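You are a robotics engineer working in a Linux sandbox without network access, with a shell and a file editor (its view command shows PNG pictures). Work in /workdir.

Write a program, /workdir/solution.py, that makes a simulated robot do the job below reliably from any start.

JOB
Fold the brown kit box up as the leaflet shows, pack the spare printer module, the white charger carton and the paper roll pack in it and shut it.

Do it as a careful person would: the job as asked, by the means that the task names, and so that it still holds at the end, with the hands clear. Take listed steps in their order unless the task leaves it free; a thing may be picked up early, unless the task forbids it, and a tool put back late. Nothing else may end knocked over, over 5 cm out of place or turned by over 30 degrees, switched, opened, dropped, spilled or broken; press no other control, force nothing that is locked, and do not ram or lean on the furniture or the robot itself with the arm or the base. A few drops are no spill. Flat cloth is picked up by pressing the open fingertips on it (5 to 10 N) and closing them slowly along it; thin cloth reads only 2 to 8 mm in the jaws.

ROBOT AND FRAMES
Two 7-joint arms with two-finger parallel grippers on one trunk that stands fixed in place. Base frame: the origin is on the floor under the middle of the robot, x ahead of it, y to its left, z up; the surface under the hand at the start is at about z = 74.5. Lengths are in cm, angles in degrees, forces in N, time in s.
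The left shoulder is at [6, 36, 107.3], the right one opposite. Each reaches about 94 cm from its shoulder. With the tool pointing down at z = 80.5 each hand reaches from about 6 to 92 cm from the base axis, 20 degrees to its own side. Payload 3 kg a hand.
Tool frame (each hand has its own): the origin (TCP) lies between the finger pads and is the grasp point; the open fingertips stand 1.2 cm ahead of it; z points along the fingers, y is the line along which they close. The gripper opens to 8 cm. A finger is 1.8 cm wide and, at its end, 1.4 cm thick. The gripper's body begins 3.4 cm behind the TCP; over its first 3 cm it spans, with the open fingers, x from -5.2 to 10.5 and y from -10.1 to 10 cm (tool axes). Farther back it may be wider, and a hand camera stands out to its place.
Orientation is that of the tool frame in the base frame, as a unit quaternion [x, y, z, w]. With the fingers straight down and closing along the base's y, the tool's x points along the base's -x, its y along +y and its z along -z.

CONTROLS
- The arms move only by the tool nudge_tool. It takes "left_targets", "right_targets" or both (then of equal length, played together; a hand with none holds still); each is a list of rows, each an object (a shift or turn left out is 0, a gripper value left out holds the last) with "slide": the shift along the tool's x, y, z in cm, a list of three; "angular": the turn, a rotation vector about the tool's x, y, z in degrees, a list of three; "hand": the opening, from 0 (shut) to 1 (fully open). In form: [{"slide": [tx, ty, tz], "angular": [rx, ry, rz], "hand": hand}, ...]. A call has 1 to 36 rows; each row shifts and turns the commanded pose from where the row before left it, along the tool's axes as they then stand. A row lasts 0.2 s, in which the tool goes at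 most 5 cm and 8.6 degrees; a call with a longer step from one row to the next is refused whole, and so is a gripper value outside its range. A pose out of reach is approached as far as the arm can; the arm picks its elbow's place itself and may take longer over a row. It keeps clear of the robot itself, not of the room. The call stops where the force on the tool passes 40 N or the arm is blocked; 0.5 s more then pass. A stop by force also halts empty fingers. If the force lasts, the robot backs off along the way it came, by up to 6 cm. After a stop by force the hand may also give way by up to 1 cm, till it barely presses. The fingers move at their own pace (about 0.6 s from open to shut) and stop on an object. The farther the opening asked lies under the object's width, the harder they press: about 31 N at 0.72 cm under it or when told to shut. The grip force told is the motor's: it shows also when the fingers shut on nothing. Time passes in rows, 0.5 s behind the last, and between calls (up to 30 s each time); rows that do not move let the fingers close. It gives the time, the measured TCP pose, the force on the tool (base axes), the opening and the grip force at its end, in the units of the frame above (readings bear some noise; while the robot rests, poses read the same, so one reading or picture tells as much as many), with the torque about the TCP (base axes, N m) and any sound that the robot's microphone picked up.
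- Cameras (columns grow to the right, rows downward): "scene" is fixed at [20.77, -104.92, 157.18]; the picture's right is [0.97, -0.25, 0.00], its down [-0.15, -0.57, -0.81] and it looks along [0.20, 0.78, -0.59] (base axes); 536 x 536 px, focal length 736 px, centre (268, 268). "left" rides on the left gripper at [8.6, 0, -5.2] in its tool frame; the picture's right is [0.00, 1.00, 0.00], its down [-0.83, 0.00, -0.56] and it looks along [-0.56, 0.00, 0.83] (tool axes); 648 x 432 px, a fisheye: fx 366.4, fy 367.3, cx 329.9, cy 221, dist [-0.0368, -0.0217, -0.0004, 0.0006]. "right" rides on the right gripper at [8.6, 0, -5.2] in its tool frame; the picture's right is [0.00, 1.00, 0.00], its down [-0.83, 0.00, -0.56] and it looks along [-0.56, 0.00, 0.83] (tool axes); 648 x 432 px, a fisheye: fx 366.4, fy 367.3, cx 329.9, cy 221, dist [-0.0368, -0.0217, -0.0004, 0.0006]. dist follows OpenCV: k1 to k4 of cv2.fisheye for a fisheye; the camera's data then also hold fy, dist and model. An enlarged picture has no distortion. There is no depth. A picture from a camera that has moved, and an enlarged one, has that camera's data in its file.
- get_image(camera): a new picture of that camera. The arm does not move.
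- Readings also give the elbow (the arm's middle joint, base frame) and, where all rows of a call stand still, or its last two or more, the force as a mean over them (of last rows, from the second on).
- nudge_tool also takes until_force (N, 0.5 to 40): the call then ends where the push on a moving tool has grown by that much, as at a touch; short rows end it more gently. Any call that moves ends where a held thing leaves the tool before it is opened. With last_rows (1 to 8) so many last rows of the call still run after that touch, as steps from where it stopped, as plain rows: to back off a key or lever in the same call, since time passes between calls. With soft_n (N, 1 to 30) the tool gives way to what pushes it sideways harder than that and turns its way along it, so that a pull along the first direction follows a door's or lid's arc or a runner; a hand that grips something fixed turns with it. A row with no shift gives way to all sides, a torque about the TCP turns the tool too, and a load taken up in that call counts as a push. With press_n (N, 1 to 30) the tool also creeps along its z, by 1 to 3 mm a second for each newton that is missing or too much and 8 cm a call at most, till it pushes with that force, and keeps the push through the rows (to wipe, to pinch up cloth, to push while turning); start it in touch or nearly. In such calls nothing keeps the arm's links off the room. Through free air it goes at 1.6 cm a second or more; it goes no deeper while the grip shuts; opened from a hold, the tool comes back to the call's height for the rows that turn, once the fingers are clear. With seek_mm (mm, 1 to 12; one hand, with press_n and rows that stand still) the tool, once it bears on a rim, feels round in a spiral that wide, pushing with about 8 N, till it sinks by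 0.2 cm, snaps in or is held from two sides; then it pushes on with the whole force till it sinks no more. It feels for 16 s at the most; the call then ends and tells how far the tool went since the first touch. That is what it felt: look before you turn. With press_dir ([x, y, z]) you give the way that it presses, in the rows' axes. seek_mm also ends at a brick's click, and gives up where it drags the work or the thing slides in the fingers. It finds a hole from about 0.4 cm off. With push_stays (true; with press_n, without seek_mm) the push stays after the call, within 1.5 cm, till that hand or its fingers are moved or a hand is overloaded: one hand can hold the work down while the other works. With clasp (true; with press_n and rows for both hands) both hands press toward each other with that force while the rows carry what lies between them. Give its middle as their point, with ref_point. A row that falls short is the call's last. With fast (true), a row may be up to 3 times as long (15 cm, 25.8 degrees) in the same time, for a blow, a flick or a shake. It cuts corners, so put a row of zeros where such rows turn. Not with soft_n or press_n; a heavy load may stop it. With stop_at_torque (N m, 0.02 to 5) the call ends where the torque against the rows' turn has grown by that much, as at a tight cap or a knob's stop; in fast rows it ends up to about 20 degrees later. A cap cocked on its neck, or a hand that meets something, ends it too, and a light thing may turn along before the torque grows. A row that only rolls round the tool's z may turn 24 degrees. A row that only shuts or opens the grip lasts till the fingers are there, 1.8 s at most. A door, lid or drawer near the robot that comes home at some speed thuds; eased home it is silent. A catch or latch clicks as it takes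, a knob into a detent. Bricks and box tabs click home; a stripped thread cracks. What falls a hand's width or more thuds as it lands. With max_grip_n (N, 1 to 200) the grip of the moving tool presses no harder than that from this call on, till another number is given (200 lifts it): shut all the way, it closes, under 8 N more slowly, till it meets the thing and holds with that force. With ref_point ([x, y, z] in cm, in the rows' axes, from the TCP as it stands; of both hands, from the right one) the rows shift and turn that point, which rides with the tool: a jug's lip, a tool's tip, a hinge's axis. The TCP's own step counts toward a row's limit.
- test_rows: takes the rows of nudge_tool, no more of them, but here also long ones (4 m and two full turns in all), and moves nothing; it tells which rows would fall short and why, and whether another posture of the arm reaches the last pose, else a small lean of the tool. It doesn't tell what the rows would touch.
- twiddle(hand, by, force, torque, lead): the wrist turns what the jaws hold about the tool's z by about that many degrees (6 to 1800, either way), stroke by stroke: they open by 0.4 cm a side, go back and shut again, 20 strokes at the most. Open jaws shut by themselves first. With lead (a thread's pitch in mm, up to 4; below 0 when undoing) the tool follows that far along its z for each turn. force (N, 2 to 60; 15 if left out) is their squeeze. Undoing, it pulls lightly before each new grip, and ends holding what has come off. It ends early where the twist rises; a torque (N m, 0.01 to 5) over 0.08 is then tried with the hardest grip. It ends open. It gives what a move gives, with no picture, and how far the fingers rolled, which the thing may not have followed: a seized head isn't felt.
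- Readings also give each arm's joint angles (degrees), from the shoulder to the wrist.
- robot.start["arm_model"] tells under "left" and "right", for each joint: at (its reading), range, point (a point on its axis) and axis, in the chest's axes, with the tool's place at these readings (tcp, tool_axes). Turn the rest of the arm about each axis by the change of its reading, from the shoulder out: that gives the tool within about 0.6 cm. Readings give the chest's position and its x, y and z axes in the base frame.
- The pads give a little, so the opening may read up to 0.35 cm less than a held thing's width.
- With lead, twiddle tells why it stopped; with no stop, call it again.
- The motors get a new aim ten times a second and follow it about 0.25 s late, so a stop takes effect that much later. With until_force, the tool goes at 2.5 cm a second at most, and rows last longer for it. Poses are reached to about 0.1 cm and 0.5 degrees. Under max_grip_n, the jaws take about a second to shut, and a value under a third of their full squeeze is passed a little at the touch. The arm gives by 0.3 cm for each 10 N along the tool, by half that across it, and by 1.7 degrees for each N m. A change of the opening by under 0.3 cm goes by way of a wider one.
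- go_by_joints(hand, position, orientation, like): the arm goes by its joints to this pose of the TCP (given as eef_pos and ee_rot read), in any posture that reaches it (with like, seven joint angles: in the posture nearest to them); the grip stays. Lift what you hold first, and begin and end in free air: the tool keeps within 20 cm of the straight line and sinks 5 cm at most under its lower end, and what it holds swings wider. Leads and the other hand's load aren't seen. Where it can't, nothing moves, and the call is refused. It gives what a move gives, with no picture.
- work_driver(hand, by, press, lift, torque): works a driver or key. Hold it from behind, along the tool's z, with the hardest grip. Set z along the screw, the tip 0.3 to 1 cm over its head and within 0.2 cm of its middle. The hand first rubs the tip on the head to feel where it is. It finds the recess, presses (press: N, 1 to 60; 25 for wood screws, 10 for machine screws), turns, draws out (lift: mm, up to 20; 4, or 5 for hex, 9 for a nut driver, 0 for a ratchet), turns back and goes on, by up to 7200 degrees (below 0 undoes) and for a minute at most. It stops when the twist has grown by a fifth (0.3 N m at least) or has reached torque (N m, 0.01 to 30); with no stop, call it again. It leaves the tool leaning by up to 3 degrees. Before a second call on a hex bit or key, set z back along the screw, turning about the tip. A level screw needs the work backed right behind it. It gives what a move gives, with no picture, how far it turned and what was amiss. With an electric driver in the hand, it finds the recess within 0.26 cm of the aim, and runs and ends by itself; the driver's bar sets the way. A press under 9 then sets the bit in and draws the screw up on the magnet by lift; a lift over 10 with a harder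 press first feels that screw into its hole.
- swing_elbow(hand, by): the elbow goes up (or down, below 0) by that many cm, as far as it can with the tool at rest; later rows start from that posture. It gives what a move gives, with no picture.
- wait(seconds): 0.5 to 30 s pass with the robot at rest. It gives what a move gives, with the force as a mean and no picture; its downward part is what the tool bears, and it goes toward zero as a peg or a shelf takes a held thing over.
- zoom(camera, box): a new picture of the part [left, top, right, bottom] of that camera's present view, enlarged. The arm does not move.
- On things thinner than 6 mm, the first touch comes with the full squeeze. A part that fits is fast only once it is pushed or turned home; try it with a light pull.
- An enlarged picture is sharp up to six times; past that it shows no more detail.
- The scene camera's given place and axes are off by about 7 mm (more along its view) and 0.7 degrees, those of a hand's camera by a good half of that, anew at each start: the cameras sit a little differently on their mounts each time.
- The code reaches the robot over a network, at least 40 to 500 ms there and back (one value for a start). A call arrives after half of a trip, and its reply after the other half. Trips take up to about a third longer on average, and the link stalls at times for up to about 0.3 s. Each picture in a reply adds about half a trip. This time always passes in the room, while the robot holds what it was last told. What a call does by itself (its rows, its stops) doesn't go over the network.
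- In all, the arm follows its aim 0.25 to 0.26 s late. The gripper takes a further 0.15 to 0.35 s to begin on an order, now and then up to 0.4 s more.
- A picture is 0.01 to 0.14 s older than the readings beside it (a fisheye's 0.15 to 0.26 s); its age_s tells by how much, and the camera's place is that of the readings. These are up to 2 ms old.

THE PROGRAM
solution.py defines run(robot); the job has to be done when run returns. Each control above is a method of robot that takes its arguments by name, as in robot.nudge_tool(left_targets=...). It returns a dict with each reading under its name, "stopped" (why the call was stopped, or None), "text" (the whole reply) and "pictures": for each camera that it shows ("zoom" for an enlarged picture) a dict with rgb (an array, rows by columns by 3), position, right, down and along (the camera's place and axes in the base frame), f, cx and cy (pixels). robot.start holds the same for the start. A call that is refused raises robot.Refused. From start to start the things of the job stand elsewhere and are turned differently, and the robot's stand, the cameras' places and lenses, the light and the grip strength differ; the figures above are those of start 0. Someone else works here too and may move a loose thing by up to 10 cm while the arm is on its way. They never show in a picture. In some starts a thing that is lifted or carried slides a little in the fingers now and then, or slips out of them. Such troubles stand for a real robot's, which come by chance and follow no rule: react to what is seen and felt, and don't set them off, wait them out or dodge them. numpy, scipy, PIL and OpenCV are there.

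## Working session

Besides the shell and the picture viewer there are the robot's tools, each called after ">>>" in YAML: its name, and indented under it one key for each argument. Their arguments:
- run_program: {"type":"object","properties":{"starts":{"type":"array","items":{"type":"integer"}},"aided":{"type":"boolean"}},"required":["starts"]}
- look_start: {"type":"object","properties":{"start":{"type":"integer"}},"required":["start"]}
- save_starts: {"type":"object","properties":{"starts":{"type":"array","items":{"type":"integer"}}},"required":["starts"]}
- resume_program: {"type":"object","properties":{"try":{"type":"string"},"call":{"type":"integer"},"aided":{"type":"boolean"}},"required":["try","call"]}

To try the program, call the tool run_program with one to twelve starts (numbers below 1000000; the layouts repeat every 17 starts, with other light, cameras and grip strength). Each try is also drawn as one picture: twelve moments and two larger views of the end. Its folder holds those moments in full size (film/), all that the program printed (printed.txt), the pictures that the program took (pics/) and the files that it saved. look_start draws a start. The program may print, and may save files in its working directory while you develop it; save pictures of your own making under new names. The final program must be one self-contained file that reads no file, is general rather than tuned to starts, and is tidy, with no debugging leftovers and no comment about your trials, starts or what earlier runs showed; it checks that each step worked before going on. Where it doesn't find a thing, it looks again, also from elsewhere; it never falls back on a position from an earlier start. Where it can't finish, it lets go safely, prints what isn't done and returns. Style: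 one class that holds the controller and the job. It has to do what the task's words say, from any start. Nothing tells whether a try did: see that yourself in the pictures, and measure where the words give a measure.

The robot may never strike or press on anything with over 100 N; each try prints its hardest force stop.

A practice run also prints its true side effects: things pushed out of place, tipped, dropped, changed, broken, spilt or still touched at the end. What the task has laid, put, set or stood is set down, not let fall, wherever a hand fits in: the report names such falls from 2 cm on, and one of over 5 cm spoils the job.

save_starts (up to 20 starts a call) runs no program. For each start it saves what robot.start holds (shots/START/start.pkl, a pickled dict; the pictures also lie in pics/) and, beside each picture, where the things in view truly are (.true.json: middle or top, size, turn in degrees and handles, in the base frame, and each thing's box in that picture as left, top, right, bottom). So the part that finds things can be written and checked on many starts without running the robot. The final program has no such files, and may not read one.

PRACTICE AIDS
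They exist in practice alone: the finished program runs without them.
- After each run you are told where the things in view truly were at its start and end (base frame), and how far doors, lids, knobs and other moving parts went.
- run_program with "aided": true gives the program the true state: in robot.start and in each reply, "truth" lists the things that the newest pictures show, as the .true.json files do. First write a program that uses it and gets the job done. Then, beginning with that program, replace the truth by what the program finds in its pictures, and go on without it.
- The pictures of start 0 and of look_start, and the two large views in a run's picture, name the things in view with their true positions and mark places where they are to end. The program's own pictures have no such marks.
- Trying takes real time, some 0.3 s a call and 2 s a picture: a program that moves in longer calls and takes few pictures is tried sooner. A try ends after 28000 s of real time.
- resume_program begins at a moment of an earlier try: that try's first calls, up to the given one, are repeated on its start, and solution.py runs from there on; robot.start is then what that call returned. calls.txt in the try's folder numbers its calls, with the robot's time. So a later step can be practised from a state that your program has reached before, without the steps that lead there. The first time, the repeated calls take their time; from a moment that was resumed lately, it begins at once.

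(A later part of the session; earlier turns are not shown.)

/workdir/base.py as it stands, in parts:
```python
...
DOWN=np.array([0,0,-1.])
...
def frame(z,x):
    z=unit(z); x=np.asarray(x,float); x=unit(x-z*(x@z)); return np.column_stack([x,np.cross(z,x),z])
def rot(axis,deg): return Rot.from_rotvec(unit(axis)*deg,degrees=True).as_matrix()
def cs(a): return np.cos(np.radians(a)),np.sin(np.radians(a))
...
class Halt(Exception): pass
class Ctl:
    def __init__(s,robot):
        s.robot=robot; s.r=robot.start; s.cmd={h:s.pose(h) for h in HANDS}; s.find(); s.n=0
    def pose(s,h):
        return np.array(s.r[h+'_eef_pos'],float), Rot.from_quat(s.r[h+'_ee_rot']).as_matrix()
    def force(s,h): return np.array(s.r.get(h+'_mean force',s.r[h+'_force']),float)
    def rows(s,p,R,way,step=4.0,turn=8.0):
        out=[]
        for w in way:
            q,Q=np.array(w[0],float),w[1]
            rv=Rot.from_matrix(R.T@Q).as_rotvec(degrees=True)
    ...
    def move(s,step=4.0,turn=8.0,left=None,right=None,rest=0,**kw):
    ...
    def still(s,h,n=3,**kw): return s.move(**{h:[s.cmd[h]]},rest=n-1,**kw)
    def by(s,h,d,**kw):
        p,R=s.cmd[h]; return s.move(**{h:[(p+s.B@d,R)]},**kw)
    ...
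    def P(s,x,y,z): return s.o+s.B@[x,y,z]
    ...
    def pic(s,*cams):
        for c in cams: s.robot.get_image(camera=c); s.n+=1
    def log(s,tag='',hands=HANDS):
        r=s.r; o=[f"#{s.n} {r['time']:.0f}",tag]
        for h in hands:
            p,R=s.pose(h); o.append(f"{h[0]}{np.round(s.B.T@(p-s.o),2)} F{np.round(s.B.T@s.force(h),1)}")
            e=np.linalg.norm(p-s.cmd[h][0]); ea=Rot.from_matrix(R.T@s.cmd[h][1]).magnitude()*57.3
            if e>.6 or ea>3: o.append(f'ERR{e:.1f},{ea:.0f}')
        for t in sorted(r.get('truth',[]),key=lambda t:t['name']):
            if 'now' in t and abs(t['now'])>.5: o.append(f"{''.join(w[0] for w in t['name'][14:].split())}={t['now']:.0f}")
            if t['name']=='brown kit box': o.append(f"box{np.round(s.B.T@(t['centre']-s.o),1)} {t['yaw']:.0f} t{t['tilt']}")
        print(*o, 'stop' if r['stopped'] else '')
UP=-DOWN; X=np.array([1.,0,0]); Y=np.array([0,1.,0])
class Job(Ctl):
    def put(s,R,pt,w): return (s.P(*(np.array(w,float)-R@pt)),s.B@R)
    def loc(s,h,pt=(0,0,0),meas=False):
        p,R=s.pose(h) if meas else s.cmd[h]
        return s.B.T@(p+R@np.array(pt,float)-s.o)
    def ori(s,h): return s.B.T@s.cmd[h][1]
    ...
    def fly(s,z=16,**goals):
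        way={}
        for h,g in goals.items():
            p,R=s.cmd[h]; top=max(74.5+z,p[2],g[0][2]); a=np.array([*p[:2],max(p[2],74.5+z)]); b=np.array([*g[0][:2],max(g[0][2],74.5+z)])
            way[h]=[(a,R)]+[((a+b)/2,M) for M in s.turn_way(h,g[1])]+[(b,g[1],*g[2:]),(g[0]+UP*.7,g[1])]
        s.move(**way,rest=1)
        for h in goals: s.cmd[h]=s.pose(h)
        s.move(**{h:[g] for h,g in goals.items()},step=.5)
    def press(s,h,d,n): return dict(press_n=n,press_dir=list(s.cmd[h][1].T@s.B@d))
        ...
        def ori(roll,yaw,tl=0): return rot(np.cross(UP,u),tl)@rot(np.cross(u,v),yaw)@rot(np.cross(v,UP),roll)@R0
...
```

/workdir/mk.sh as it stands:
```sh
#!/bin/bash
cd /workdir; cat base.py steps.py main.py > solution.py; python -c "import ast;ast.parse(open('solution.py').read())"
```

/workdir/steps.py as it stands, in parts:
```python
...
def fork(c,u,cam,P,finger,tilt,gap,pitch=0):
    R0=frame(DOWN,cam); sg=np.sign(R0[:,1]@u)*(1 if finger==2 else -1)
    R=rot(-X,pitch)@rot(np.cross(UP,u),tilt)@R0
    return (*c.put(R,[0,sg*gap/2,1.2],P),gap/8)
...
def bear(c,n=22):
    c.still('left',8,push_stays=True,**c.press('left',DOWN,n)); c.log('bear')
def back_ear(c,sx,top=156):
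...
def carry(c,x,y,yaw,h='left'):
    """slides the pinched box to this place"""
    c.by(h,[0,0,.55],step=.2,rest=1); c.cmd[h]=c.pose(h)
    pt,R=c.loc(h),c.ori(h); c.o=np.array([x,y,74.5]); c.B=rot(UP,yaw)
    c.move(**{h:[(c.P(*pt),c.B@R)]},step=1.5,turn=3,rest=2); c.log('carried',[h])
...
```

>>> resume_program:
  try: "040_start0"
  call: 132
  aided: true

```text
start 0: the program ran to its end; ended at 340 s after 16 calls; force stops 0; side effects: kit box front is still touched; kit box inner is still touched; picture: runs/042_start0/film.png
truly, at the start (base frame, cm): brown kit box middle [42.0, -9.6, 74.6], turned 175.0 degrees; spare printer module middle [67.0, 12.7, 76.1], turned 109.0 degrees; brown kit box inside top [42.0, -9.8, 74.8], turned 175.0 degrees; white charger carton middle [32.3, 21.2, 75.9], turned -143.0 degrees; paper roll pack middle [46.4, 25.8, 76.0], turned 125.0 degrees; leaflet middle [75.0, -16.0, 87.8], turned -83.0 degrees; brown kit box left back ear middle [53.3, -21.1, 74.6], turned to 0.0 degrees (shut 90.0, open 0.0); brown kit box left side middle [54.2, -10.7, 74.6], turned to 0.0 degrees (shut 90.0, open 0.0); brown kit box left lid wing middle [51.4, -31.3, 74.6], turned to 0.0 degrees (shut 90.0, open 0.0); brown kit box back wall middle [41.1, -20.1, 74.6], turned to -0.0 degrees (shut 90.0, open 0.0); brown kit box left front ear middle [55.1, -0.2, 74.6], turned to -0.0 degrees (shut 90.0, open 0.0); marker pen middle [81.8, 22.0, 75.4], turned 160.0 degrees; brown kit box lid middle [40.3, -30.0, 74.6], turned to 0.0 degrees (shut 90.0, open 0.0); brown kit box front wall middle [43.0, 0.8, 74.6], turned to -0.0 degrees (shut 90.0, open 0.0); brown kit box lid flap middle [39.4, -39.4, 74.6], turned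 to 0.0 degrees (shut 90.0, open 0.0); brown kit box wall top middle [43.2, 3.7, 74.6], turned to -0.0 degrees (shut 90.0, open 0.0)
truly, at the end (base frame, cm): brown kit box middle [43.0, -8.0, 74.6], turned 175.0 degrees; spare printer module middle [67.0, 12.7, 76.1], turned 109.0 degrees; brown kit box inside top [43.0, -8.1, 74.8], turned 175.0 degrees; white charger carton middle [32.3, 21.2, 75.9], turned -143.0 degrees; paper roll pack middle [46.4, 25.8, 76.0], turned 125.0 degrees; brown kit box right front ear middle [37.0, 0.1, 77.2], turned to 89.6 degrees (shut 90.0, open 0.0); brown kit box inner wall middle [43.6, -0.7, 77.3], turned to 98.3 degrees (shut 90.0, open 0.0); brown kit box front wall middle [43.7, -0.1, 77.2], turned to 90.0 degrees (shut 90.0, open 0.0); brown kit box wall top middle [43.6, -0.4, 79.8], turned to 82.2 degrees (shut 90.0, open 0.0); brown kit box right side middle [33.4, -7.2, 77.2], turned to 90.5 degrees (shut 90.0, open 0.0); brown kit box left front ear middle [50.3, -1.0, 77.2], turned to 89.6 degrees (shut 90.0, open 0.0); brown kit box lid flap middle [41.1, -30.8, 90.4], turned to 1.4 degrees (shut 90.0, open 0.0); brown kit box right back ear middle [35.6, -15.1, 77.2], turned to 88.0 degrees (shut 90.0, open 0.0); brown kit box left side middle [52.6, -8.8, 77.2], turned to 90.0 degrees (shut 90.0, open 0.0); brown kit box back wall middle [42.2, -18.1, 75.9], turned to 29.4 degrees (shut 90.0, open 0.0); brown kit box left back ear middle [49.2, -16.3, 77.2], turned to 86.3 degrees (shut 90.0, open 0.0)
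truly, parts that move: brown kit box left back ear turns from 90 (shut) to 0 (open) degrees: 0 at the start, 0 to 88.3 on the way, 86.3 at the end; brown kit box left side turns from 90 (shut) to 0 (open) degrees: 0 at the start, 0 to 90.1 on the way, 90 at the end; brown kit box left lid wing turns from 90 (shut) to 0 (open) degrees: 0 at the start, 0 to 0.2 on the way, 0.2 at the end; brown kit box back wall turns from 90 (shut) to 0 (open) degrees: -0 at the start, -1.7 to 67.6 on the way, 29.4 at the end; brown kit box left front ear turns from 90 (shut) to 0 (open) degrees: -0 at the start, -0 to 89.6 on the way, 89.6 at the end; brown kit box lid turns from 90 (shut) to 0 (open) degrees: 0 at the start, -0.6 to 46.4 on the way, 21.8 at the end; brown kit box front wall turns from 90 (shut) to 0 (open) degrees: -0 at the start, -0 to 90.5 on the way, 90 at the end; brown kit box lid flap turns from 90 (shut) to 0 (open) degrees: 0 at the start, 0 to 3.9 on the way, 1.4 at the end
#3 305 carried l[-5.02  7.25  3.17] F[-0.4 -4.8  8.4] box[ 0.  -0.4  0.2] 175 t0 bw=-1 fw=90 iw=98 lbe=86 ls=90 rbe=88 rfe=90 rs=90 wt=82 
#6 316 tipped l[-5.21  8.08  3.29] F[ 0.2  0.  -0.4] r[  3.49 -35.58   1.52] F[ 0.  -0.   0.4] box[-0.1  0.1  1.4] 175 t9 bw=-2 fw=90 iw=98 lbe=86 ls=90 l=-1 rbe=88 rfe=90 rs=90 wt=82 
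#7 317 under l[-5.22  8.09  3.3 ] F[-1.1  0.1  0.5] r[  3.5  -32.3    1.52] F[-1.1 -8.2 10.9] box[-0.1  0.1  1.4] 175 t9 bw=-2 fw=90 iw=98 lbe=86 ls=90 l=-1 rbe=88 rfe=90 rs=90 wt=82 
#9 322 bear l[-5.2   7.63  3.13] F[-5.   4.6 19.5] r[  3.5  -32.25   1.52] F[ 0.4 -7.4  9.4] box[-0.1  0.1  0.2] 175 t0 bw=3 fw=90 iw=98 lbe=86 ls=90 l=3 rbe=88 rfe=90 rs=90 wt=82 
#10 324 arc r[  3.47 -27.69  12.46] F[ 1.8 -2.2 -0.5] box[-0.1  0.1  0.2] 175 t0 bw=10 fw=90 iw=98 lbe=86 ls=90 l=30 lf=4 rbe=88 rfe=90 rs=90 wt=82 
#11 327 arc r[  3.59 -18.43  20.4 ] F[ 0.5 -1.  -0.2] box[-0.   0.1  0.2] 175 t1 bw=31 fw=90 iw=98 lbe=86 ls=90 l=42 lf=2 rbe=88 rfe=90 rs=90 wt=82 
#12 333 arc l[-5.13  7.61  3.14] F[-3.3  3.2 22.2] r[ 3.3  -3.58 22.27] F[ 0.1 -0.6  0.3] box[0.  0.  0.2] 175 t0 bw=68 fw=90 iw=98 lbe=88 ls=90 l=46 lf=2 rbe=88 rfe=90 rs=90 wt=82 
#13 338 back r[  3.37 -27.77  12.39] F[-0.4 -0.6 -0.6] box[0.  0.  0.1] 175 t0 bw=29 fw=90 iw=98 lbe=86 ls=90 l=22 lf=2 rbe=88 rfe=90 rs=90 wt=82 
#15 340 free r[  3.39 -33.04  24.25] F[ 0.1 -0.6 -0.8] box[0.  0.  0.1] 175 t0 bw=29 fw=90 iw=98 lbe=86 ls=90 l=22 lf=1 rbe=88 rfe=90 rs=90 wt=82
```

```bash
cd /workdir; cat >> steps.py <<'E'
def flatten(c):
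    h='right'; R=frame(DOWN,-Y); H=np.array([0,-7.88,.3])
    at=lambda t:c.put(R,[.9,0,1.2],H+14.6*(-cs(t)[0]*Y+cs(t)[1]*UP))
    c.fly(z=18,right=(*at(60),.5))
    c.move(right=[at(t) for t in (45,30,15,8)],step=1.5,rest=1); c.log('flat',[h])
    c.move(right=[at(.6)],step=1,rest=10); c.log('flat',[h])
    c.move(right=[at(t) for t in (15,30)],step=1.5,rest=1); c.log('up',[h])
def wing(c,H,u,cam,lift=3.2,L=4.25):
    h='right'; H=np.array(H,float); g=5.9
    f=lambda r,z,t,k=1,gap=g:fork(c,u,cam,H+u*r+UP*z,k,t,gap)
    c.move(right=[f(-1.9,9,15,1,7)]); c.move(right=[f(-1.9,lift,15,1,7)],step=1,rest=1); c.log('on',[h])
    c.move(right=[f(-1.65,lift,15)],rest=4); c.log('gap',[h])
    c.move(right=[f(-1.8,lift,12),f(-2,lift,0)],turn=3,rest=1); c.log('roll',[h])
    c.move(right=[f(-2.3,lift+.25,-10),f(-2.7,lift+.5,-20)],turn=3,rest=1); c.log('roll',[h])
    c.move(right=[f(-4.2,lift+.5,-20)],step=.6,rest=1); c.log('in',[h])
    c.move(right=[f(-6,lift,-20)],step=.8,rest=1); c.log('in',[h])
    c.move(right=[f(-2,3.6,-17,2)],step=.8,rest=1); c.log('over',[h])
    c.move(right=[f(-3.3,1.6,-9,2)],step=.8,rest=15); c.log('down',[h])
    c.move(right=[f(-2,4,-9,2),f(0,7,-9,2),f(0,12,0,2)],step=1.5,rest=1); c.log('off',[h])
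E
cat > main.py <<'E'
def main(c):
    bear(c)
    flatten(c)
    wing(c,[9.2,-22,0],X,-Y)
    c.pic('scene','right')
E
./mk.sh; tail -3 runs/042_start0/calls.txt
```

```text
146 338.6 s nudge_tool
147 340.0 s nudge_tool
148 340.1 s get_image
```

>>> resume_program:
  try: "042_start0"
  call: 147
  aided: true

```text
start 0: the program ran to its end; ended at 380 s after 18 calls; force stops 0; side effects: kit box front is still touched; kit box inner is still touched; picture: runs/043_start0/film.png
truly, at the start (base frame, cm): brown kit box middle [42.0, -9.6, 74.6], turned 175.0 degrees; spare printer module middle [67.0, 12.7, 76.1], turned 109.0 degrees; brown kit box inside top [42.0, -9.8, 74.8], turned 175.0 degrees; white charger carton middle [32.3, 21.2, 75.9], turned -143.0 degrees; paper roll pack middle [46.4, 25.8, 76.0], turned 125.0 degrees; leaflet middle [75.0, -16.0, 87.8], turned -83.0 degrees; brown kit box left back ear middle [53.3, -21.1, 74.6], turned to 0.0 degrees (shut 90.0, open 0.0); brown kit box left side middle [54.2, -10.7, 74.6], turned to 0.0 degrees (shut 90.0, open 0.0); brown kit box left lid wing middle [51.4, -31.3, 74.6], turned to 0.0 degrees (shut 90.0, open 0.0); brown kit box back wall middle [41.1, -20.1, 74.6], turned to -0.0 degrees (shut 90.0, open 0.0); brown kit box left front ear middle [55.1, -0.2, 74.6], turned to -0.0 degrees (shut 90.0, open 0.0); marker pen middle [81.8, 22.0, 75.4], turned 160.0 degrees; brown kit box lid middle [40.3, -30.0, 74.6], turned to 0.0 degrees (shut 90.0, open 0.0); brown kit box front wall middle [43.0, 0.8, 74.6], turned to -0.0 degrees (shut 90.0, open 0.0); brown kit box lid flap middle [39.4, -39.4, 74.6], turned to 0.0 degrees (shut 90.0, open 0.0); brown kit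 box wall top middle [43.2, 3.7, 74.6], turned to -0.0 degrees (shut 90.0, open 0.0)
truly, at the end (base frame, cm): brown kit box middle [42.9, -8.2, 74.6], turned 174.0 degrees; spare printer module middle [67.0, 12.7, 76.1], turned 109.0 degrees; brown kit box inside top [42.9, -8.4, 74.8], turned 174.0 degrees; white charger carton middle [32.3, 21.2, 75.9], turned -143.0 degrees; paper roll pack middle [46.4, 25.8, 76.0], turned 125.0 degrees; brown kit box right front ear middle [37.0, 0.1, 77.2], turned to 89.6 degrees (shut 90.0, open 0.0); brown kit box inner wall middle [43.6, -0.9, 77.3], turned to 97.8 degrees (shut 90.0, open 0.0); brown kit box front wall middle [43.7, -0.3, 77.2], turned to 89.6 degrees (shut 90.0, open 0.0); brown kit box wall top middle [43.7, -0.6, 79.8], turned to 82.7 degrees (shut 90.0, open 0.0); brown kit box right side middle [33.3, -7.2, 77.2], turned to 90.5 degrees (shut 90.0, open 0.0); brown kit box left front ear middle [50.4, -1.3, 77.2], turned to 89.6 degrees (shut 90.0, open 0.0); brown kit box left lid wing middle [51.9, -29.9, 75.9], turned to 0.7 degrees (shut 90.0, open 0.0); brown kit box lid middle [40.8, -28.4, 75.9], turned to 5.4 degrees (shut 90.0, open 0.0); brown kit box lid flap middle [39.9, -37.8, 77.2], turned to 1.2 degrees (shut 90.0, open 0.0); brown kit box right back ear middle [35.4, -15.1, 77.2], turned to 88.0 degrees (shut 90.0, open 0.0); brown kit box left side middle [52.5, -9.2, 77.2], turned to 90.0 degrees (shut 90.0, open 0.0)
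truly, parts that move: brown kit box left back ear turns from 90 (shut) to 0 (open) degrees: 0 at the start, 0 to 88.3 on the way, 86.2 at the end; brown kit box left side turns from 90 (shut) to 0 (open) degrees: 0 at the start, 0 to 90.1 on the way, 90 at the end; brown kit box left lid wing turns from 90 (shut) to 0 (open) degrees: 0 at the start, 0 to 0.7 on the way, 0.7 at the end; brown kit box back wall turns from 90 (shut) to 0 (open) degrees: -0 at the start, -1.7 to 67.6 on the way, 2.3 at the end; brown kit box left front ear turns from 90 (shut) to 0 (open) degrees: -0 at the start, -0 to 89.6 on the way, 89.6 at the end; brown kit box lid turns from 90 (shut) to 0 (open) degrees: 0 at the start, -0.6 to 46.4 on the way, 5.4 at the end; brown kit box front wall turns from 90 (shut) to 0 (open) degrees: -0 at the start, -0 to 90.5 on the way, 89.6 at the end; brown kit box lid flap turns from 90 (shut) to 0 (open) degrees: 0 at the start, 0 to 3.9 on the way, 1.2 at the end
#1 342 bear l[-5.1   7.58  3.11] F[-3.7  3.  21.7] r[  3.4  -33.04  24.22] F[ 0.1 -0.1 -0.1] box[0.  0.  0.1] 175 t0 bw=29 fw=90 iw=98 lbe=86 ls=90 l=22 lf=1 rbe=88 rfe=90 rs=90 wt=82 
#4 353 flat r[ -0.18 -21.5    3.63] F[0.1 0.9 0.3] box[0.1 0.  0.1] 175 t0 fw=90 iw=98 lbe=86 ls=90 l=13 lf=1 rbe=88 rfe=90 rs=90 wt=82 
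#5 356 flat r[ -0.18 -21.63   1.79] F[0.1 0.2 0.3] box[0.1 0.  0.2] 175 t0 fw=90 iw=98 lbe=86 ls=90 l=2 lf=1 rbe=88 rfe=90 rs=90 wt=82 
#6 358 up r[ -0.21 -19.74   8.77] F[-0.2  1.4  0.2] box[0.1 0.  0.1] 175 t0 bw=3 fw=90 iw=98 lbe=86 ls=90 l=7 lf=1 rbe=88 rfe=90 rs=90 wt=82 
#8 361 on r[ 10.73 -22.01   3.49] F[-0.6  0.3 -0.3] box[0.1 0.  0.1] 175 t0 bw=3 fw=90 iw=98 lbe=86 ls=90 l=7 lf=1 rbe=88 rfe=90 rs=90 wt=82 
#9 363 gap r[ 10.56 -22.03   3.6 ] F[ 2.5 -1.3  0.3] box[ 0.  -0.1  0.1] 174 t0 bw=4 fw=90 iw=98 lbe=86 ls=90 l=9 lf=1 rbe=88 rfe=90 rs=90 wt=83 
#10 365 roll r[ 10.04 -22.02   4.41] F[1.6 0.1 0. ] box[-0.1 -0.2  0.1] 174 t0 bw=5 fw=90 iw=98 lbe=86 llw=1 ls=90 l=8 lf=1 rbe=88 rfe=90 rs=90 wt=83 
#11 368 roll r[  8.77 -22.05   5.82] F[ 0.1 -0.5 -1.1] box[-0.1 -0.2  0.2] 174 t0 bw=5 fw=90 iw=98 lbe=86 llw=1 ls=90 l=8 lf=1 rbe=88 rfe=90 rs=90 wt=83 
#12 369 in r[  7.26 -22.01   5.81] F[ 0.4 -0.1 -0.4] box[-0.1 -0.2  0.2] 174 t0 bw=5 fw=90 iw=98 lbe=86 llw=1 ls=90 l=8 lf=1 rbe=88 rfe=90 rs=90 wt=83 
#13 371 in r[  5.38 -22.06   5.32] F[-0.1 -0.4 -0.1] box[-0.1 -0.2  0.1] 174 t0 bw=3 fw=90 iw=98 lbe=86 llw=1 ls=90 l=8 lf=1 rbe=88 rfe=90 rs=90 wt=83 
#14 372 over r[  3.78 -22.06   3.97] F[-0.4 -0.1  0.4] box[-0.1 -0.2  0.1] 174 t0 fw=90 iw=98 lbe=86 llw=1 ls=90 l=7 lf=1 rbe=88 rfe=90 rs=90 wt=83 
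#15 376 down r[  2.67 -22.07   2.22] F[ 0.3 -0.   0.3] box[-0.1 -0.2  0.2] 174 t0 fw=90 iw=98 lbe=86 llw=1 ls=90 lf=1 rbe=88 rfe=90 rs=90 wt=83 
#16 379 off r[  6.01 -22.02  13.19] F[ 0.8 -0.  -0.8] box[-0.1 -0.2  0.1] 174 t0 bw=2 fw=90 iw=98 lbe=86 llw=1 ls=90 l=5 lf=1 rbe=88 rfe=90 rs=90 wt=83
```

```bash
cd /workdir; python3 - <<'E'
s=open('steps.py').read()
s=s.replace("""    c.move(right=[at(t) for t in (45,30,15,8)],step=1.5,rest=1); c.log('flat',[h])
    c.move(right=[at(.6)],step=1,rest=10); c.log('flat',[h])
""","""    c.move(right=[at(t) for t in (45,30,20,14)],step=1.5,rest=1); c.log('flat',[h])
""").replace("for t in (15,30)],step=1.5","for t in (25,40)],step=1.5").replace("lift=3.2","lift=2.9")
open('steps.py','w').write(s)
b=open('base.py').read()
b=b.replace("if 'now' in t and abs(t['now'])>.5:","if 'now' in t and abs(t['now'])>.5 and not any(k in t['name'] for k in s.quiet):").replace("class Ctl:\n","class Ctl:\n    quiet=()\n")
open('base.py','w').write(b)
E
sed -i 's/^    bear(c)/    c.quiet=("ear","side","front","inner","top"); bear(c)/' main.py; ./mk.sh
```

```text
(no output)
```

>>> resume_program:
  try: "042_start0"
  call: 147
  aided: true

```text
start 0: the program ran to its end; ended at 376 s after 17 calls; force stops 0; side effects: kit box front is still touched; kit box inner is still touched; picture: runs/044_start0/film.png
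truly, at the start (base frame, cm): brown kit box middle [42.0, -9.6, 74.6], turned 175.0 degrees; spare printer module middle [67.0, 12.7, 76.1], turned 109.0 degrees; brown kit box inside top [42.0, -9.8, 74.8], turned 175.0 degrees; white charger carton middle [32.3, 21.2, 75.9], turned -143.0 degrees; paper roll pack middle [46.4, 25.8, 76.0], turned 125.0 degrees; leaflet middle [75.0, -16.0, 87.8], turned -83.0 degrees; brown kit box left back ear middle [53.3, -21.1, 74.6], turned to 0.0 degrees (shut 90.0, open 0.0); brown kit box left side middle [54.2, -10.7, 74.6], turned to 0.0 degrees (shut 90.0, open 0.0); brown kit box left lid wing middle [51.4, -31.3, 74.6], turned to 0.0 degrees (shut 90.0, open 0.0); brown kit box back wall middle [41.1, -20.1, 74.6], turned to -0.0 degrees (shut 90.0, open 0.0); brown kit box left front ear middle [55.1, -0.2, 74.6], turned to -0.0 degrees (shut 90.0, open 0.0); marker pen middle [81.8, 22.0, 75.4], turned 160.0 degrees; brown kit box lid middle [40.3, -30.0, 74.6], turned to 0.0 degrees (shut 90.0, open 0.0); brown kit box front wall middle [43.0, 0.8, 74.6], turned to -0.0 degrees (shut 90.0, open 0.0); brown kit box lid flap middle [39.4, -39.4, 74.6], turned to 0.0 degrees (shut 90.0, open 0.0); brown kit box wall top middle [43.2, 3.7, 74.6], turned to -0.0 degrees (shut 90.0, open 0.0)
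truly, at the end (base frame, cm): brown kit box middle [42.9, -8.2, 74.7], turned 174.0 degrees; spare printer module middle [67.0, 12.7, 76.1], turned 109.0 degrees; brown kit box inside top [42.9, -8.4, 74.8], turned 174.0 degrees; white charger carton middle [32.3, 21.2, 75.9], turned -143.0 degrees; paper roll pack middle [46.4, 25.8, 76.0], turned 125.0 degrees; brown kit box right front ear middle [37.0, 0.1, 77.2], turned to 89.6 degrees (shut 90.0, open 0.0); brown kit box inner wall middle [43.6, -0.9, 77.3], turned to 97.8 degrees (shut 90.0, open 0.0); brown kit box front wall middle [43.7, -0.3, 77.2], turned to 89.6 degrees (shut 90.0, open 0.0); brown kit box wall top middle [43.7, -0.6, 79.8], turned to 82.7 degrees (shut 90.0, open 0.0); brown kit box right side middle [33.3, -7.2, 77.2], turned to 90.5 degrees (shut 90.0, open 0.0); brown kit box left front ear middle [50.4, -1.3, 77.2], turned to 89.6 degrees (shut 90.0, open 0.0); brown kit box left lid wing middle [51.9, -29.9, 75.9], turned to 0.8 degrees (shut 90.0, open 0.0); brown kit box lid middle [40.8, -28.4, 75.8], turned to 6.1 degrees (shut 90.0, open 0.0); brown kit box lid flap middle [39.8, -37.8, 77.2], turned to 1.2 degrees (shut 90.0, open 0.0); brown kit box right back ear middle [35.4, -15.1, 77.2], turned to 88.0 degrees (shut 90.0, open 0.0); brown kit box left side middle [52.5, -9.2, 77.2], turned to 90.0 degrees (shut 90.0, open 0.0)
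truly, parts that move: brown kit box left back ear turns from 90 (shut) to 0 (open) degrees: 0 at the start, 0 to 86.3 on the way, 86.2 at the end; brown kit box left side turns from 90 (shut) to 0 (open) degrees: 0 at the start, 0 to 90 on the way, 90 at the end; brown kit box left lid wing turns from 90 (shut) to 0 (open) degrees: 0 at the start, 0 to 5.7 on the way, 0.8 at the end; brown kit box back wall turns from 90 (shut) to 0 (open) degrees: -0 at the start, -0.6 to 29.4 on the way, -0.6 at the end; brown kit box left front ear turns from 90 (shut) to 0 (open) degrees: -0 at the start, -0 to 89.6 on the way, 89.6 at the end; brown kit box lid turns from 90 (shut) to 0 (open) degrees: 0 at the start, 0 to 21.8 on the way, 6.1 at the end; brown kit box front wall turns from 90 (shut) to 0 (open) degrees: -0 at the start, -0 to 90 on the way, 89.6 at the end; brown kit box lid flap turns from 90 (shut) to 0 (open) degrees: 0 at the start, 0 to 1.4 on the way, 1.2 at the end
#1 342 bear l[-5.1   7.58  3.11] F[-3.7  3.  21.7] r[  3.4  -33.04  24.22] F[ 0.1 -0.1 -0.1] box[0.  0.  0.1] 175 t0 bw=29 lf=1 
#4 353 flat r[ -0.25 -21.11   5.06] F[-0.1  0.1 -0.1] box[0.1 0.  0.1] 175 t0 bw=5 l=13 lf=1 
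#5 355 up r[ -0.12 -18.26  10.81] F[ 0.2  0.8 -0.8] box[0.1 0.  0.1] 175 t0 bw=11 l=15 lf=1 
#7 358 on r[ 10.76 -22.17   3.16] F[-0.1 -0.9  0.4] box[0.1 0.  0.1] 175 t0 l=14 lf=1 
#8 360 gap r[ 10.6  -22.22   3.4 ] F[ 2.4 -1.1  0.4] box[ 0.  -0.1  0.1] 175 t0 llw=2 l=14 lf=1 
#9 362 roll r[ 10.02 -22.11   4.16] F[ 2.1 -3.   0.9] box[-0.1 -0.2  0.1] 174 t0 llw=6 l=15 lf=1 
#10 364 roll r[  8.66 -22.09   5.52] F[1.8 0.5 0.2] box[-0.1 -0.2  0.1] 174 t0 llw=1 l=14 lf=1 
#11 366 in r[  7.19 -22.1    5.47] F[ 0.2 -0.3 -0.9] box[-0.1 -0.2  0.1] 174 t0 llw=1 l=14 lf=1 
#12 368 in r[  5.34 -22.06   5.02] F[ 0.6  0.2 -0.2] box[-0.1 -0.2  0.2] 174 t0 llw=1 l=12 lf=1 
#13 369 over r[  3.8  -22.07   3.77] F[-0.4  1.2  0. ] box[-0.1 -0.2  0.2] 174 t0 llw=1 l=6 lf=1 
#14 373 down r[  2.54 -21.99   2.3 ] F[0.1 0.  0.4] box[-0.1 -0.2  0.2] 174 t0 bw=-1 llw=1 l=1 lf=1 
#15 376 off r[  6.05 -22.26  13.05] F[-0.7  0.1 -0.7] box[-0.1 -0.2  0.2] 174 t0 llw=1 l=6 lf=1
```

```bash
cd /workdir
python3 - <<'E'
s=open('steps.py').read()
s=s[:s.index('def wing(c')]
s=s.replace("(45,30,20,14)","(45,30,18)")
s+='''def wing(c,H,u,cam,zh=2.0,pitch=10):
    h='right'; H=np.array(H,float)
    def at(t,z=zh,D=2.2,gap=None):
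        T=rot(-X,pitch)@rot(np.cross(UP,u),t)
        return (*c.put(T@frame(DOWN,cam),[0,0,1.2+D],H+UP*z),gap)
    f=lambda r,z,t:fork(c,u,cam,H+u*r+UP*z,2,t,5.)
    c.move(right=[at(30,9,gap=.9)]); c.move(right=[at(30)],step=1,rest=1); c.log('on',[h])
    c.move(right=[at(30,gap=0)],rest=4); c.log('shut',[h]); print(c.r['right_opening'])
    c.move(right=[at(t) for t in (15,0)],turn=5,rest=1); c.log('roll',[h])
    c.move(right=[at(t) for t in (-15,-30)],turn=5,rest=1); c.log('roll',[h])
    c.move(right=[at(-15)],turn=5)
    c.move(right=[f(.5,zh+2.2,-15)],step=.6,rest=2); c.log('open',[h])
    c.move(right=[f(-1.8,3.6,-12)],step=.8,rest=1); c.log('over',[h])
    c.move(right=[f(-3.2,1.6,-9)],step=.8,rest=15); c.log('down',[h])
    c.move(right=[f(-2,4,-9),f(0,7,-9),f(0,12,0)],step=1.5,rest=1); c.log('off',[h])
'''
open('steps.py','w').write(s)
E
./mk.sh
```

```text
(no output)
```

>>> resume_program:
  try: "042_start0"
  call: 147
  aided: true

```text
start 0: the program ran to its end; ended at 379 s after 17 calls; force stops 0; side effects: kit box front is still touched; kit box inner is still touched; picture: runs/045_start0/film.png
truly, at the start (base frame, cm): brown kit box middle [42.0, -9.6, 74.6], turned 175.0 degrees; spare printer module middle [67.0, 12.7, 76.1], turned 109.0 degrees; brown kit box inside top [42.0, -9.8, 74.8], turned 175.0 degrees; white charger carton middle [32.3, 21.2, 75.9], turned -143.0 degrees; paper roll pack middle [46.4, 25.8, 76.0], turned 125.0 degrees; leaflet middle [75.0, -16.0, 87.8], turned -83.0 degrees; brown kit box left back ear middle [53.3, -21.1, 74.6], turned to 0.0 degrees (shut 90.0, open 0.0); brown kit box left side middle [54.2, -10.7, 74.6], turned to 0.0 degrees (shut 90.0, open 0.0); brown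 kit box left lid wing middle [51.4, -31.3, 74.6], turned to 0.0 degrees (shut 90.0, open 0.0); brown kit box back wall middle [41.1, -20.1, 74.6], turned to -0.0 degrees (shut 90.0, open 0.0); brown kit box left front ear middle [55.1, -0.2, 74.6], turned to -0.0 degrees (shut 90.0, open 0.0); marker pen middle [81.8, 22.0, 75.4], turned 160.0 degrees; brown kit box lid middle [40.3, -30.0, 74.6], turned to 0.0 degrees (shut 90.0, open 0.0); brown kit box front wall middle [43.0, 0.8, 74.6], turned to -0.0 degrees (shut 90.0, open 0.0); brown kit box lid flap middle [39.4, -39.4, 74.6], turned to 0.0 degrees (shut 90.0, open 0.0); brown kit box wall top middle [43.2, 3.7, 74.6], turned to -0.0 degrees (shut 90.0, open 0.0)
truly, at the end (base frame, cm): brown kit box middle [43.1, -8.1, 74.6], turned 175.0 degrees; spare printer module middle [67.0, 12.7, 76.1], turned 109.0 degrees; brown kit box inside top [43.1, -8.2, 74.8], turned 175.0 degrees; white charger carton middle [32.3, 21.2, 75.9], turned -143.0 degrees; paper roll pack middle [46.4, 25.8, 76.0], turned 125.0 degrees; brown kit box right front ear middle [37.0, 0.1, 77.2], turned to 89.6 degrees (shut 90.0, open 0.0); brown kit box inner wall middle [43.7, -0.8, 77.3], turned to 97.7 degrees (shut 90.0, open 0.0); brown kit box front wall middle [43.7, -0.2, 77.2], turned to 89.8 degrees (shut 90.0, open 0.0); brown kit box wall top middle [43.7, -0.5, 79.8], turned to 82.8 degrees (shut 90.0, open 0.0); brown kit box right side middle [33.5, -7.3, 77.2], turned to 90.5 degrees (shut 90.0, open 0.0); brown kit box left front ear middle [50.4, -1.1, 77.2], turned to 89.6 degrees (shut 90.0, open 0.0); brown kit box left lid wing middle [52.5, -29.6, 76.1], turned to -1.2 degrees (shut 90.0, open 0.0);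 brown kit box lid middle [41.4, -28.3, 76.1], turned to 7.1 degrees (shut 90.0, open 0.0); brown kit box lid flap middle [40.6, -37.7, 77.6], turned to 1.2 degrees (shut 90.0, open 0.0); brown kit box right back ear middle [35.7, -15.1, 77.2], turned to 88.0 degrees (shut 90.0, open 0.0); brown kit box left side middle [52.7, -8.9, 77.2], turned to 90.0 degrees (shut 90.0, open 0.0)
truly, parts that move: brown kit box left back ear turns from 90 (shut) to 0 (open) degrees: 0 at the start, 0 to 86.3 on the way, 86.3 at the end; brown kit box left side turns from 90 (shut) to 0 (open) degrees: 0 at the start, 0 to 90 on the way, 90 at the end; brown kit box left lid wing turns from 90 (shut) to 0 (open) degrees: 0 at the start, -1.4 to 0.2 on the way, -1.2 at the end; brown kit box back wall turns from 90 (shut) to 0 (open) degrees: -0 at the start, -0.4 to 29.4 on the way, -0.4 at the end; brown kit box left front ear turns from 90 (shut) to 0 (open) degrees: -0 at the start, -0 to 89.6 on the way, 89.6 at the end; brown kit box lid turns from 90 (shut) to 0 (open) degrees: 0 at the start, 0 to 21.8 on the way, 7.1 at the end; brown kit box front wall turns from 90 (shut) to 0 (open) degrees: -0 at the start, -0 to 90 on the way, 89.8 at the end; brown kit box lid flap turns from 90 (shut) to 0 (open) degrees: 0 at the start, 0 to 1.4 on the way, 1.2 at the end
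#1 342 bear l[-5.1   7.58  3.11] F[-3.7  3.  21.7] r[  3.4  -33.04  24.22] F[ 0.1 -0.1 -0.1] box[0.  0.  0.1] 175 t0 bw=29 lf=1 
#4 352 flat r[ -0.27 -20.85   6.02] F[-0.1  0.1  0. ] box[0.1 0.  0.1] 175 t0 bw=9 l=13 lf=1 
#5 354 up r[ -0.17 -18.26  10.76] F[ 0.2  0.8 -0.8] box[0.1 0.  0.1] 175 t0 bw=15 l=15 lf=1 
#7 358 on r[ 10.6  -21.71   4.86] F[ 0.3 -1.5  0.6] box[0.1 0.  0.1] 175 t0 llw=-1 l=9 lf=1 
#8 361 shut r[ 10.6  -21.67   4.88] F[ 0.1 -0.2  0.2] box[0.1 0.  0.1] 175 t0 llw=-1 l=14 lf=1 
0.0
#9 363 roll r[  8.91 -21.45   5.38] F[ 0.2 -0.4  0.1] box[0.1 0.  0.1] 175 t0 bw=4 llw=-1 l=14 lf=1 
#10 366 roll r[  7.25 -21.57   4.94] F[-0.4  0.9 -0.3] box[0.1 0.  0.1] 175 t0 bw=2 llw=-1 l=14 lf=1 
#12 370 open r[  6.68 -22.1    4.73] F[-0.1  0.2  0.1] box[0.1 0.  0.1] 175 t0 llw=-1 l=13 lf=1 
#13 371 over r[  4.44 -22.06   4.15] F[-0.1  0.7  0.1] box[0.1 0.  0.1] 175 t0 llw=-1 l=10 lf=1 
#14 376 down r[  3.01 -22.07   2.43] F[-0.2  0.1  0.3] box[ 0.1 -0.1  0.2] 175 t0 llw=-1 l=2 lf=1 
#15 378 off r[  6.43 -22.31  13.01] F[ 0.3  0.2 -0.1] box[ 0.1 -0.1  0.1] 175 t0 llw=-1 l=7 lf=1
```

```bash
cd /workdir; python3 - <<'E'
s=open('steps.py').read()
s=s.replace("def at(t,z=zh,D=2.2,gap=None):","def at(t,z=zh,D=2.2,gap=None,out=0):").replace("H+UP*z),gap)","H+UP*z+u*out),gap)")
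s=s.replace("c.move(right=[at(30,9,gap=.9)]); c.move(right=[at(30)],step=1,rest=1)","c.move(right=[at(30,9,gap=1,out=1.3)]); c.move(right=[at(30,out=1.3),at(30)],step=1,rest=1)")
open('steps.py','w').write(s)
E
./mk.sh
```

```text
(no output)
```

>>> resume_program:
  try: "042_start0"
  call: 147
  aided: true

```text
start 0: the program ran to its end; ended at 379 s after 17 calls; force stops 0; side effects: kit box front is still touched; kit box inner is still touched; picture: runs/046_start0/film.png
truly, at the start (base frame, cm): brown kit box middle [42.0, -9.6, 74.6], turned 175.0 degrees; spare printer module middle [67.0, 12.7, 76.1], turned 109.0 degrees; brown kit box inside top [42.0, -9.8, 74.8], turned 175.0 degrees; white charger carton middle [32.3, 21.2, 75.9], turned -143.0 degrees; paper roll pack middle [46.4, 25.8, 76.0], turned 125.0 degrees; leaflet middle [75.0, -16.0, 87.8], turned -83.0 degrees; brown kit box left back ear middle [53.3, -21.1, 74.6], turned to 0.0 degrees (shut 90.0, open 0.0); brown kit box left side middle [54.2, -10.7, 74.6], turned to 0.0 degrees (shut 90.0, open 0.0); brown kit box left lid wing middle [51.4, -31.3, 74.6], turned to 0.0 degrees (shut 90.0, open 0.0); brown kit box back wall middle [41.1, -20.1, 74.6], turned to -0.0 degrees (shut 90.0, open 0.0); brown kit box left front ear middle [55.1, -0.2, 74.6], turned to -0.0 degrees (shut 90.0, open 0.0); marker pen middle [81.8, 22.0, 75.4], turned 160.0 degrees; brown kit box lid middle [40.3, -30.0, 74.6], turned to 0.0 degrees (shut 90.0, open 0.0); brown kit box front wall middle [43.0, 0.8, 74.6], turned to -0.0 degrees (shut 90.0, open 0.0); brown kit box lid flap middle [39.4, -39.4, 74.6], turned to 0.0 degrees (shut 90.0, open 0.0); brown kit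 box wall top middle [43.2, 3.7, 74.6], turned to -0.0 degrees (shut 90.0, open 0.0)
truly, at the end (base frame, cm): brown kit box middle [42.6, -8.3, 74.6], turned 172.0 degrees; spare printer module middle [67.0, 12.7, 76.1], turned 109.0 degrees; brown kit box inside top [42.6, -8.5, 74.8], turned 172.0 degrees; white charger carton middle [32.3, 21.2, 75.9], turned -143.0 degrees; paper roll pack middle [46.4, 25.8, 76.0], turned 125.0 degrees; brown kit box right front ear middle [37.0, 0.1, 77.2], turned to 89.6 degrees (shut 90.0, open 0.0); brown kit box inner wall middle [43.6, -1.1, 77.3], turned to 97.5 degrees (shut 90.0, open 0.0); brown kit box front wall middle [43.6, -0.4, 77.2], turned to 89.9 degrees (shut 90.0, open 0.0); brown kit box wall top middle [43.6, -0.8, 79.8], turned to 83.0 degrees (shut 90.0, open 0.0); brown kit box right side middle [33.0, -7.0, 77.2], turned to 90.5 degrees (shut 90.0, open 0.0); brown kit box left lid wing middle [49.3, -29.6, 78.4], turned to 79.9 degrees (shut 90.0, open 0.0); brown kit box left front ear middle [50.3, -1.7, 77.2], turned to 89.6 degrees (shut 90.0, open 0.0); brown kit box lid middle [39.9, -28.4, 76.4], turned to 5.8 degrees (shut 90.0, open 0.0); brown kit box lid flap middle [38.6, -37.6, 78.2], turned to 1.1 degrees (shut 90.0, open 0.0); brown kit box right back ear middle [34.9, -15.0, 77.2], turned to 87.9 degrees (shut 90.0, open 0.0); brown kit box left side middle [52.2, -9.6, 77.2], turned to 90.0 degrees (shut 90.0, open 0.0)
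truly, parts that move: brown kit box left back ear turns from 90 (shut) to 0 (open) degrees: 0 at the start, 0 to 86.3 on the way, 86.1 at the end; brown kit box left side turns from 90 (shut) to 0 (open) degrees: 0 at the start, 0 to 90 on the way, 90 at the end; brown kit box left lid wing turns from 90 (shut) to 0 (open) degrees: 0 at the start, 0 to 142.5 on the way, 79.9 at the end; brown kit box back wall turns from 90 (shut) to 0 (open) degrees: -0 at the start, -0.1 to 29.4 on the way, -0.1 at the end; brown kit box left front ear turns from 90 (shut) to 0 (open) degrees: -0 at the start, -0 to 89.6 on the way, 89.6 at the end; brown kit box lid turns from 90 (shut) to 0 (open) degrees: 0 at the start, 0 to 21.8 on the way, 5.8 at the end; brown kit box front wall turns from 90 (shut) to 0 (open) degrees: -0 at the start, -0 to 90 on the way, 89.9 at the end; brown kit box lid flap turns from 90 (shut) to 0 (open) degrees: 0 at the start, 0 to 1.4 on the way, 1.1 at the end
#1 342 bear l[-5.1   7.58  3.11] F[-3.7  3.  21.7] r[  3.4  -33.04  24.22] F[ 0.1 -0.1 -0.1] box[0.  0.  0.1] 175 t0 bw=29 lf=1 
#4 352 flat r[ -0.25 -20.89   6.02] F[0.1 0.9 0.3] box[0.1 0.  0.1] 175 t0 bw=9 l=13 lf=1 
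#5 354 up r[ -0.09 -18.22  10.8 ] F[ 0.1  0.1 -0.3] box[0.1 0.  0.1] 175 t0 bw=15 l=15 lf=1 
#7 358 on r[ 10.83 -21.65   4.92] F[ 0.3 -0.2 -0.5] box[0.1 0.  0.1] 175 t0 l=15 lf=1 
#8 361 shut r[ 10.76 -21.61   4.83] F[-0.9  0.8 -0.1] box[0.2 0.  0.2] 176 t0 llw=59 l=5 lf=1 
0.26
#9 363 roll r[  9.22 -21.8    5.42] F[ 4.7 -6.8  1.5] box[ 0.  -0.1  0.1] 175 t0 bw=11 llw=90 l=3 lf=1 
#10 365 roll r[  7.51 -22.05   4.88] F[  8.4 -11.2   0.9] box[-0.2 -0.1  0.2] 174 t0 bw=6 llw=119 l=10 lf=1 
#12 370 open r[  6.79 -22.01   4.74] F[1.1 0.1 0.4] box[-0.2 -0.1  0.1] 174 t0 bw=5 llw=85 l=6 lf=1 
#13 371 over r[  4.66 -22.23   4.28] F[ 4.4 -2.6 -0.4] box[-0.4 -0.2  0.1] 173 t0 llw=109 l=10 lf=1 
#14 376 down r[  3.15 -22.06   2.6 ] F[ 3.3 -0.8  2.9] box[-0.4 -0.3  0.2] 172 t0 llw=142 lf=1 
#15 378 off r[  6.46 -22.25  13.14] F[-0.7 -0.7 -0.1] box[-0.4 -0.3  0.1] 172 t0 llw=80 l=6 lf=1
```

```bash
cd /workdir
python3 - <<'E'
s=open('steps.py').read()
s=s[:s.index('def wing(c')]
s+='''def tip(c,a):
    if not hasattr(c,'grip'): c.grip=(c.B.T@(c.cmd['left'][0]-c.o)*[1,1,0]+UP*3.2,frame(DOWN,-X))
    pt,Q=c.grip; piv=np.array([0,8,0])
    at=lambda a,up:(c.P(*(piv+rot(-X,a)@(pt-piv)+UP*up)),c.B@rot(-X,a)@Q)
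    c.move(left=[at(0,.1),at(a,.1)] if a else [at(0,.1)],turn=2,rest=2); c.log('tip',['left'])
def push_over(c,H,u,cam):
    h='right'; f=lambda r,z,t:fork(c,u,cam,H+u*r+UP*z,2,t,5.)
    c.move(right=[f(2.2,3.8,0),f(0,3.8,-8),f(-2.2,3.3,-10)],step=.8,rest=1); c.log('over',[h])
    c.move(right=[f(-3.6,2.2,-7),f(-4.4,1.2,-4)],step=.6,rest=15); c.log('down',[h])
    c.move(right=[f(-3.5,3,-4),f(-1,5,-4),f(.5,7,0),f(.5,12,0)],step=1.5,rest=1); c.log('off',[h])
def wing(c,H,u,cam,zh=2.0,pitch=10):
    h='right'; H=np.array(H,float)
    def at(t,z=zh,D=2.2,gap=None,out=0):
        T=rot(-X,pitch)@rot(np.cross(UP,u),t)
        return (*c.put(T@frame(DOWN,cam),[0,0,1.2+D],H+UP*z+u*out+Y*.25),gap)
    tip(c,7)
    c.fly(right=at(30,8,gap=1,out=1.3)); c.move(right=[at(30,out=1.3),at(30)],step=1,rest=1); c.log('on',[h])
    c.move(right=[at(30,gap=0)],rest=4); c.log('shut',[h]); print(c.r['right_opening'])
    c.move(right=[at(t) for t in (15,0,-15,-30)],turn=5,rest=1); c.log('roll',[h])
    c.move(right=[at(0),at(15),at(15,gap=5/8)],turn=6,rest=3)
    tip(c,0); bear(c,26)
    push_over(c,H,u,cam)
'''
s=s.replace("c.still('left',8,push_stays=True,**c.press('left',DOWN,n)); c.log('bear')","c.still('left',8,push_stays=True,**c.press('left',DOWN,n)); c.log('bear',['left'])")
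s=s.replace("c.by(h,[0,0,.55],step=.2,rest=1); c.cmd[h]=c.pose(h)\n    pt,R=c.loc(h),c.ori(h);","tip(c,0); pt,R=c.grip; pt=pt+UP*.1;")
open('steps.py','w').write(s)
E
cat > main.py <<'E'
def main(c):
    c.quiet=("ear","side","front","inner","top")
    c.o=np.array([43,-8,74.5]); c.B=rot(UP,-5); c.grip=(np.array([-5.1,7.55,3.2]),frame(DOWN,-X))
    tip(c,0); bear(c,26)
    c.fly(z=10,right=fork(c,X,-Y,[11.4,-22,6],2,0,5))
    push_over(c,np.array([9.2,-22,0]),X,-Y)
    carry(c,50,-2,-5)
    wing(c,[0,-27.85,0],-Y,-X,zh=3)
    wing(c,[-9.2,-22,0],-X,-Y)
    c.pic('scene','right')
E
./mk.sh; tail -3 runs/046_start0/calls.txt
```

```text
162 378.1 s nudge_tool
163 378.3 s get_image
164 378.6 s get_image
```

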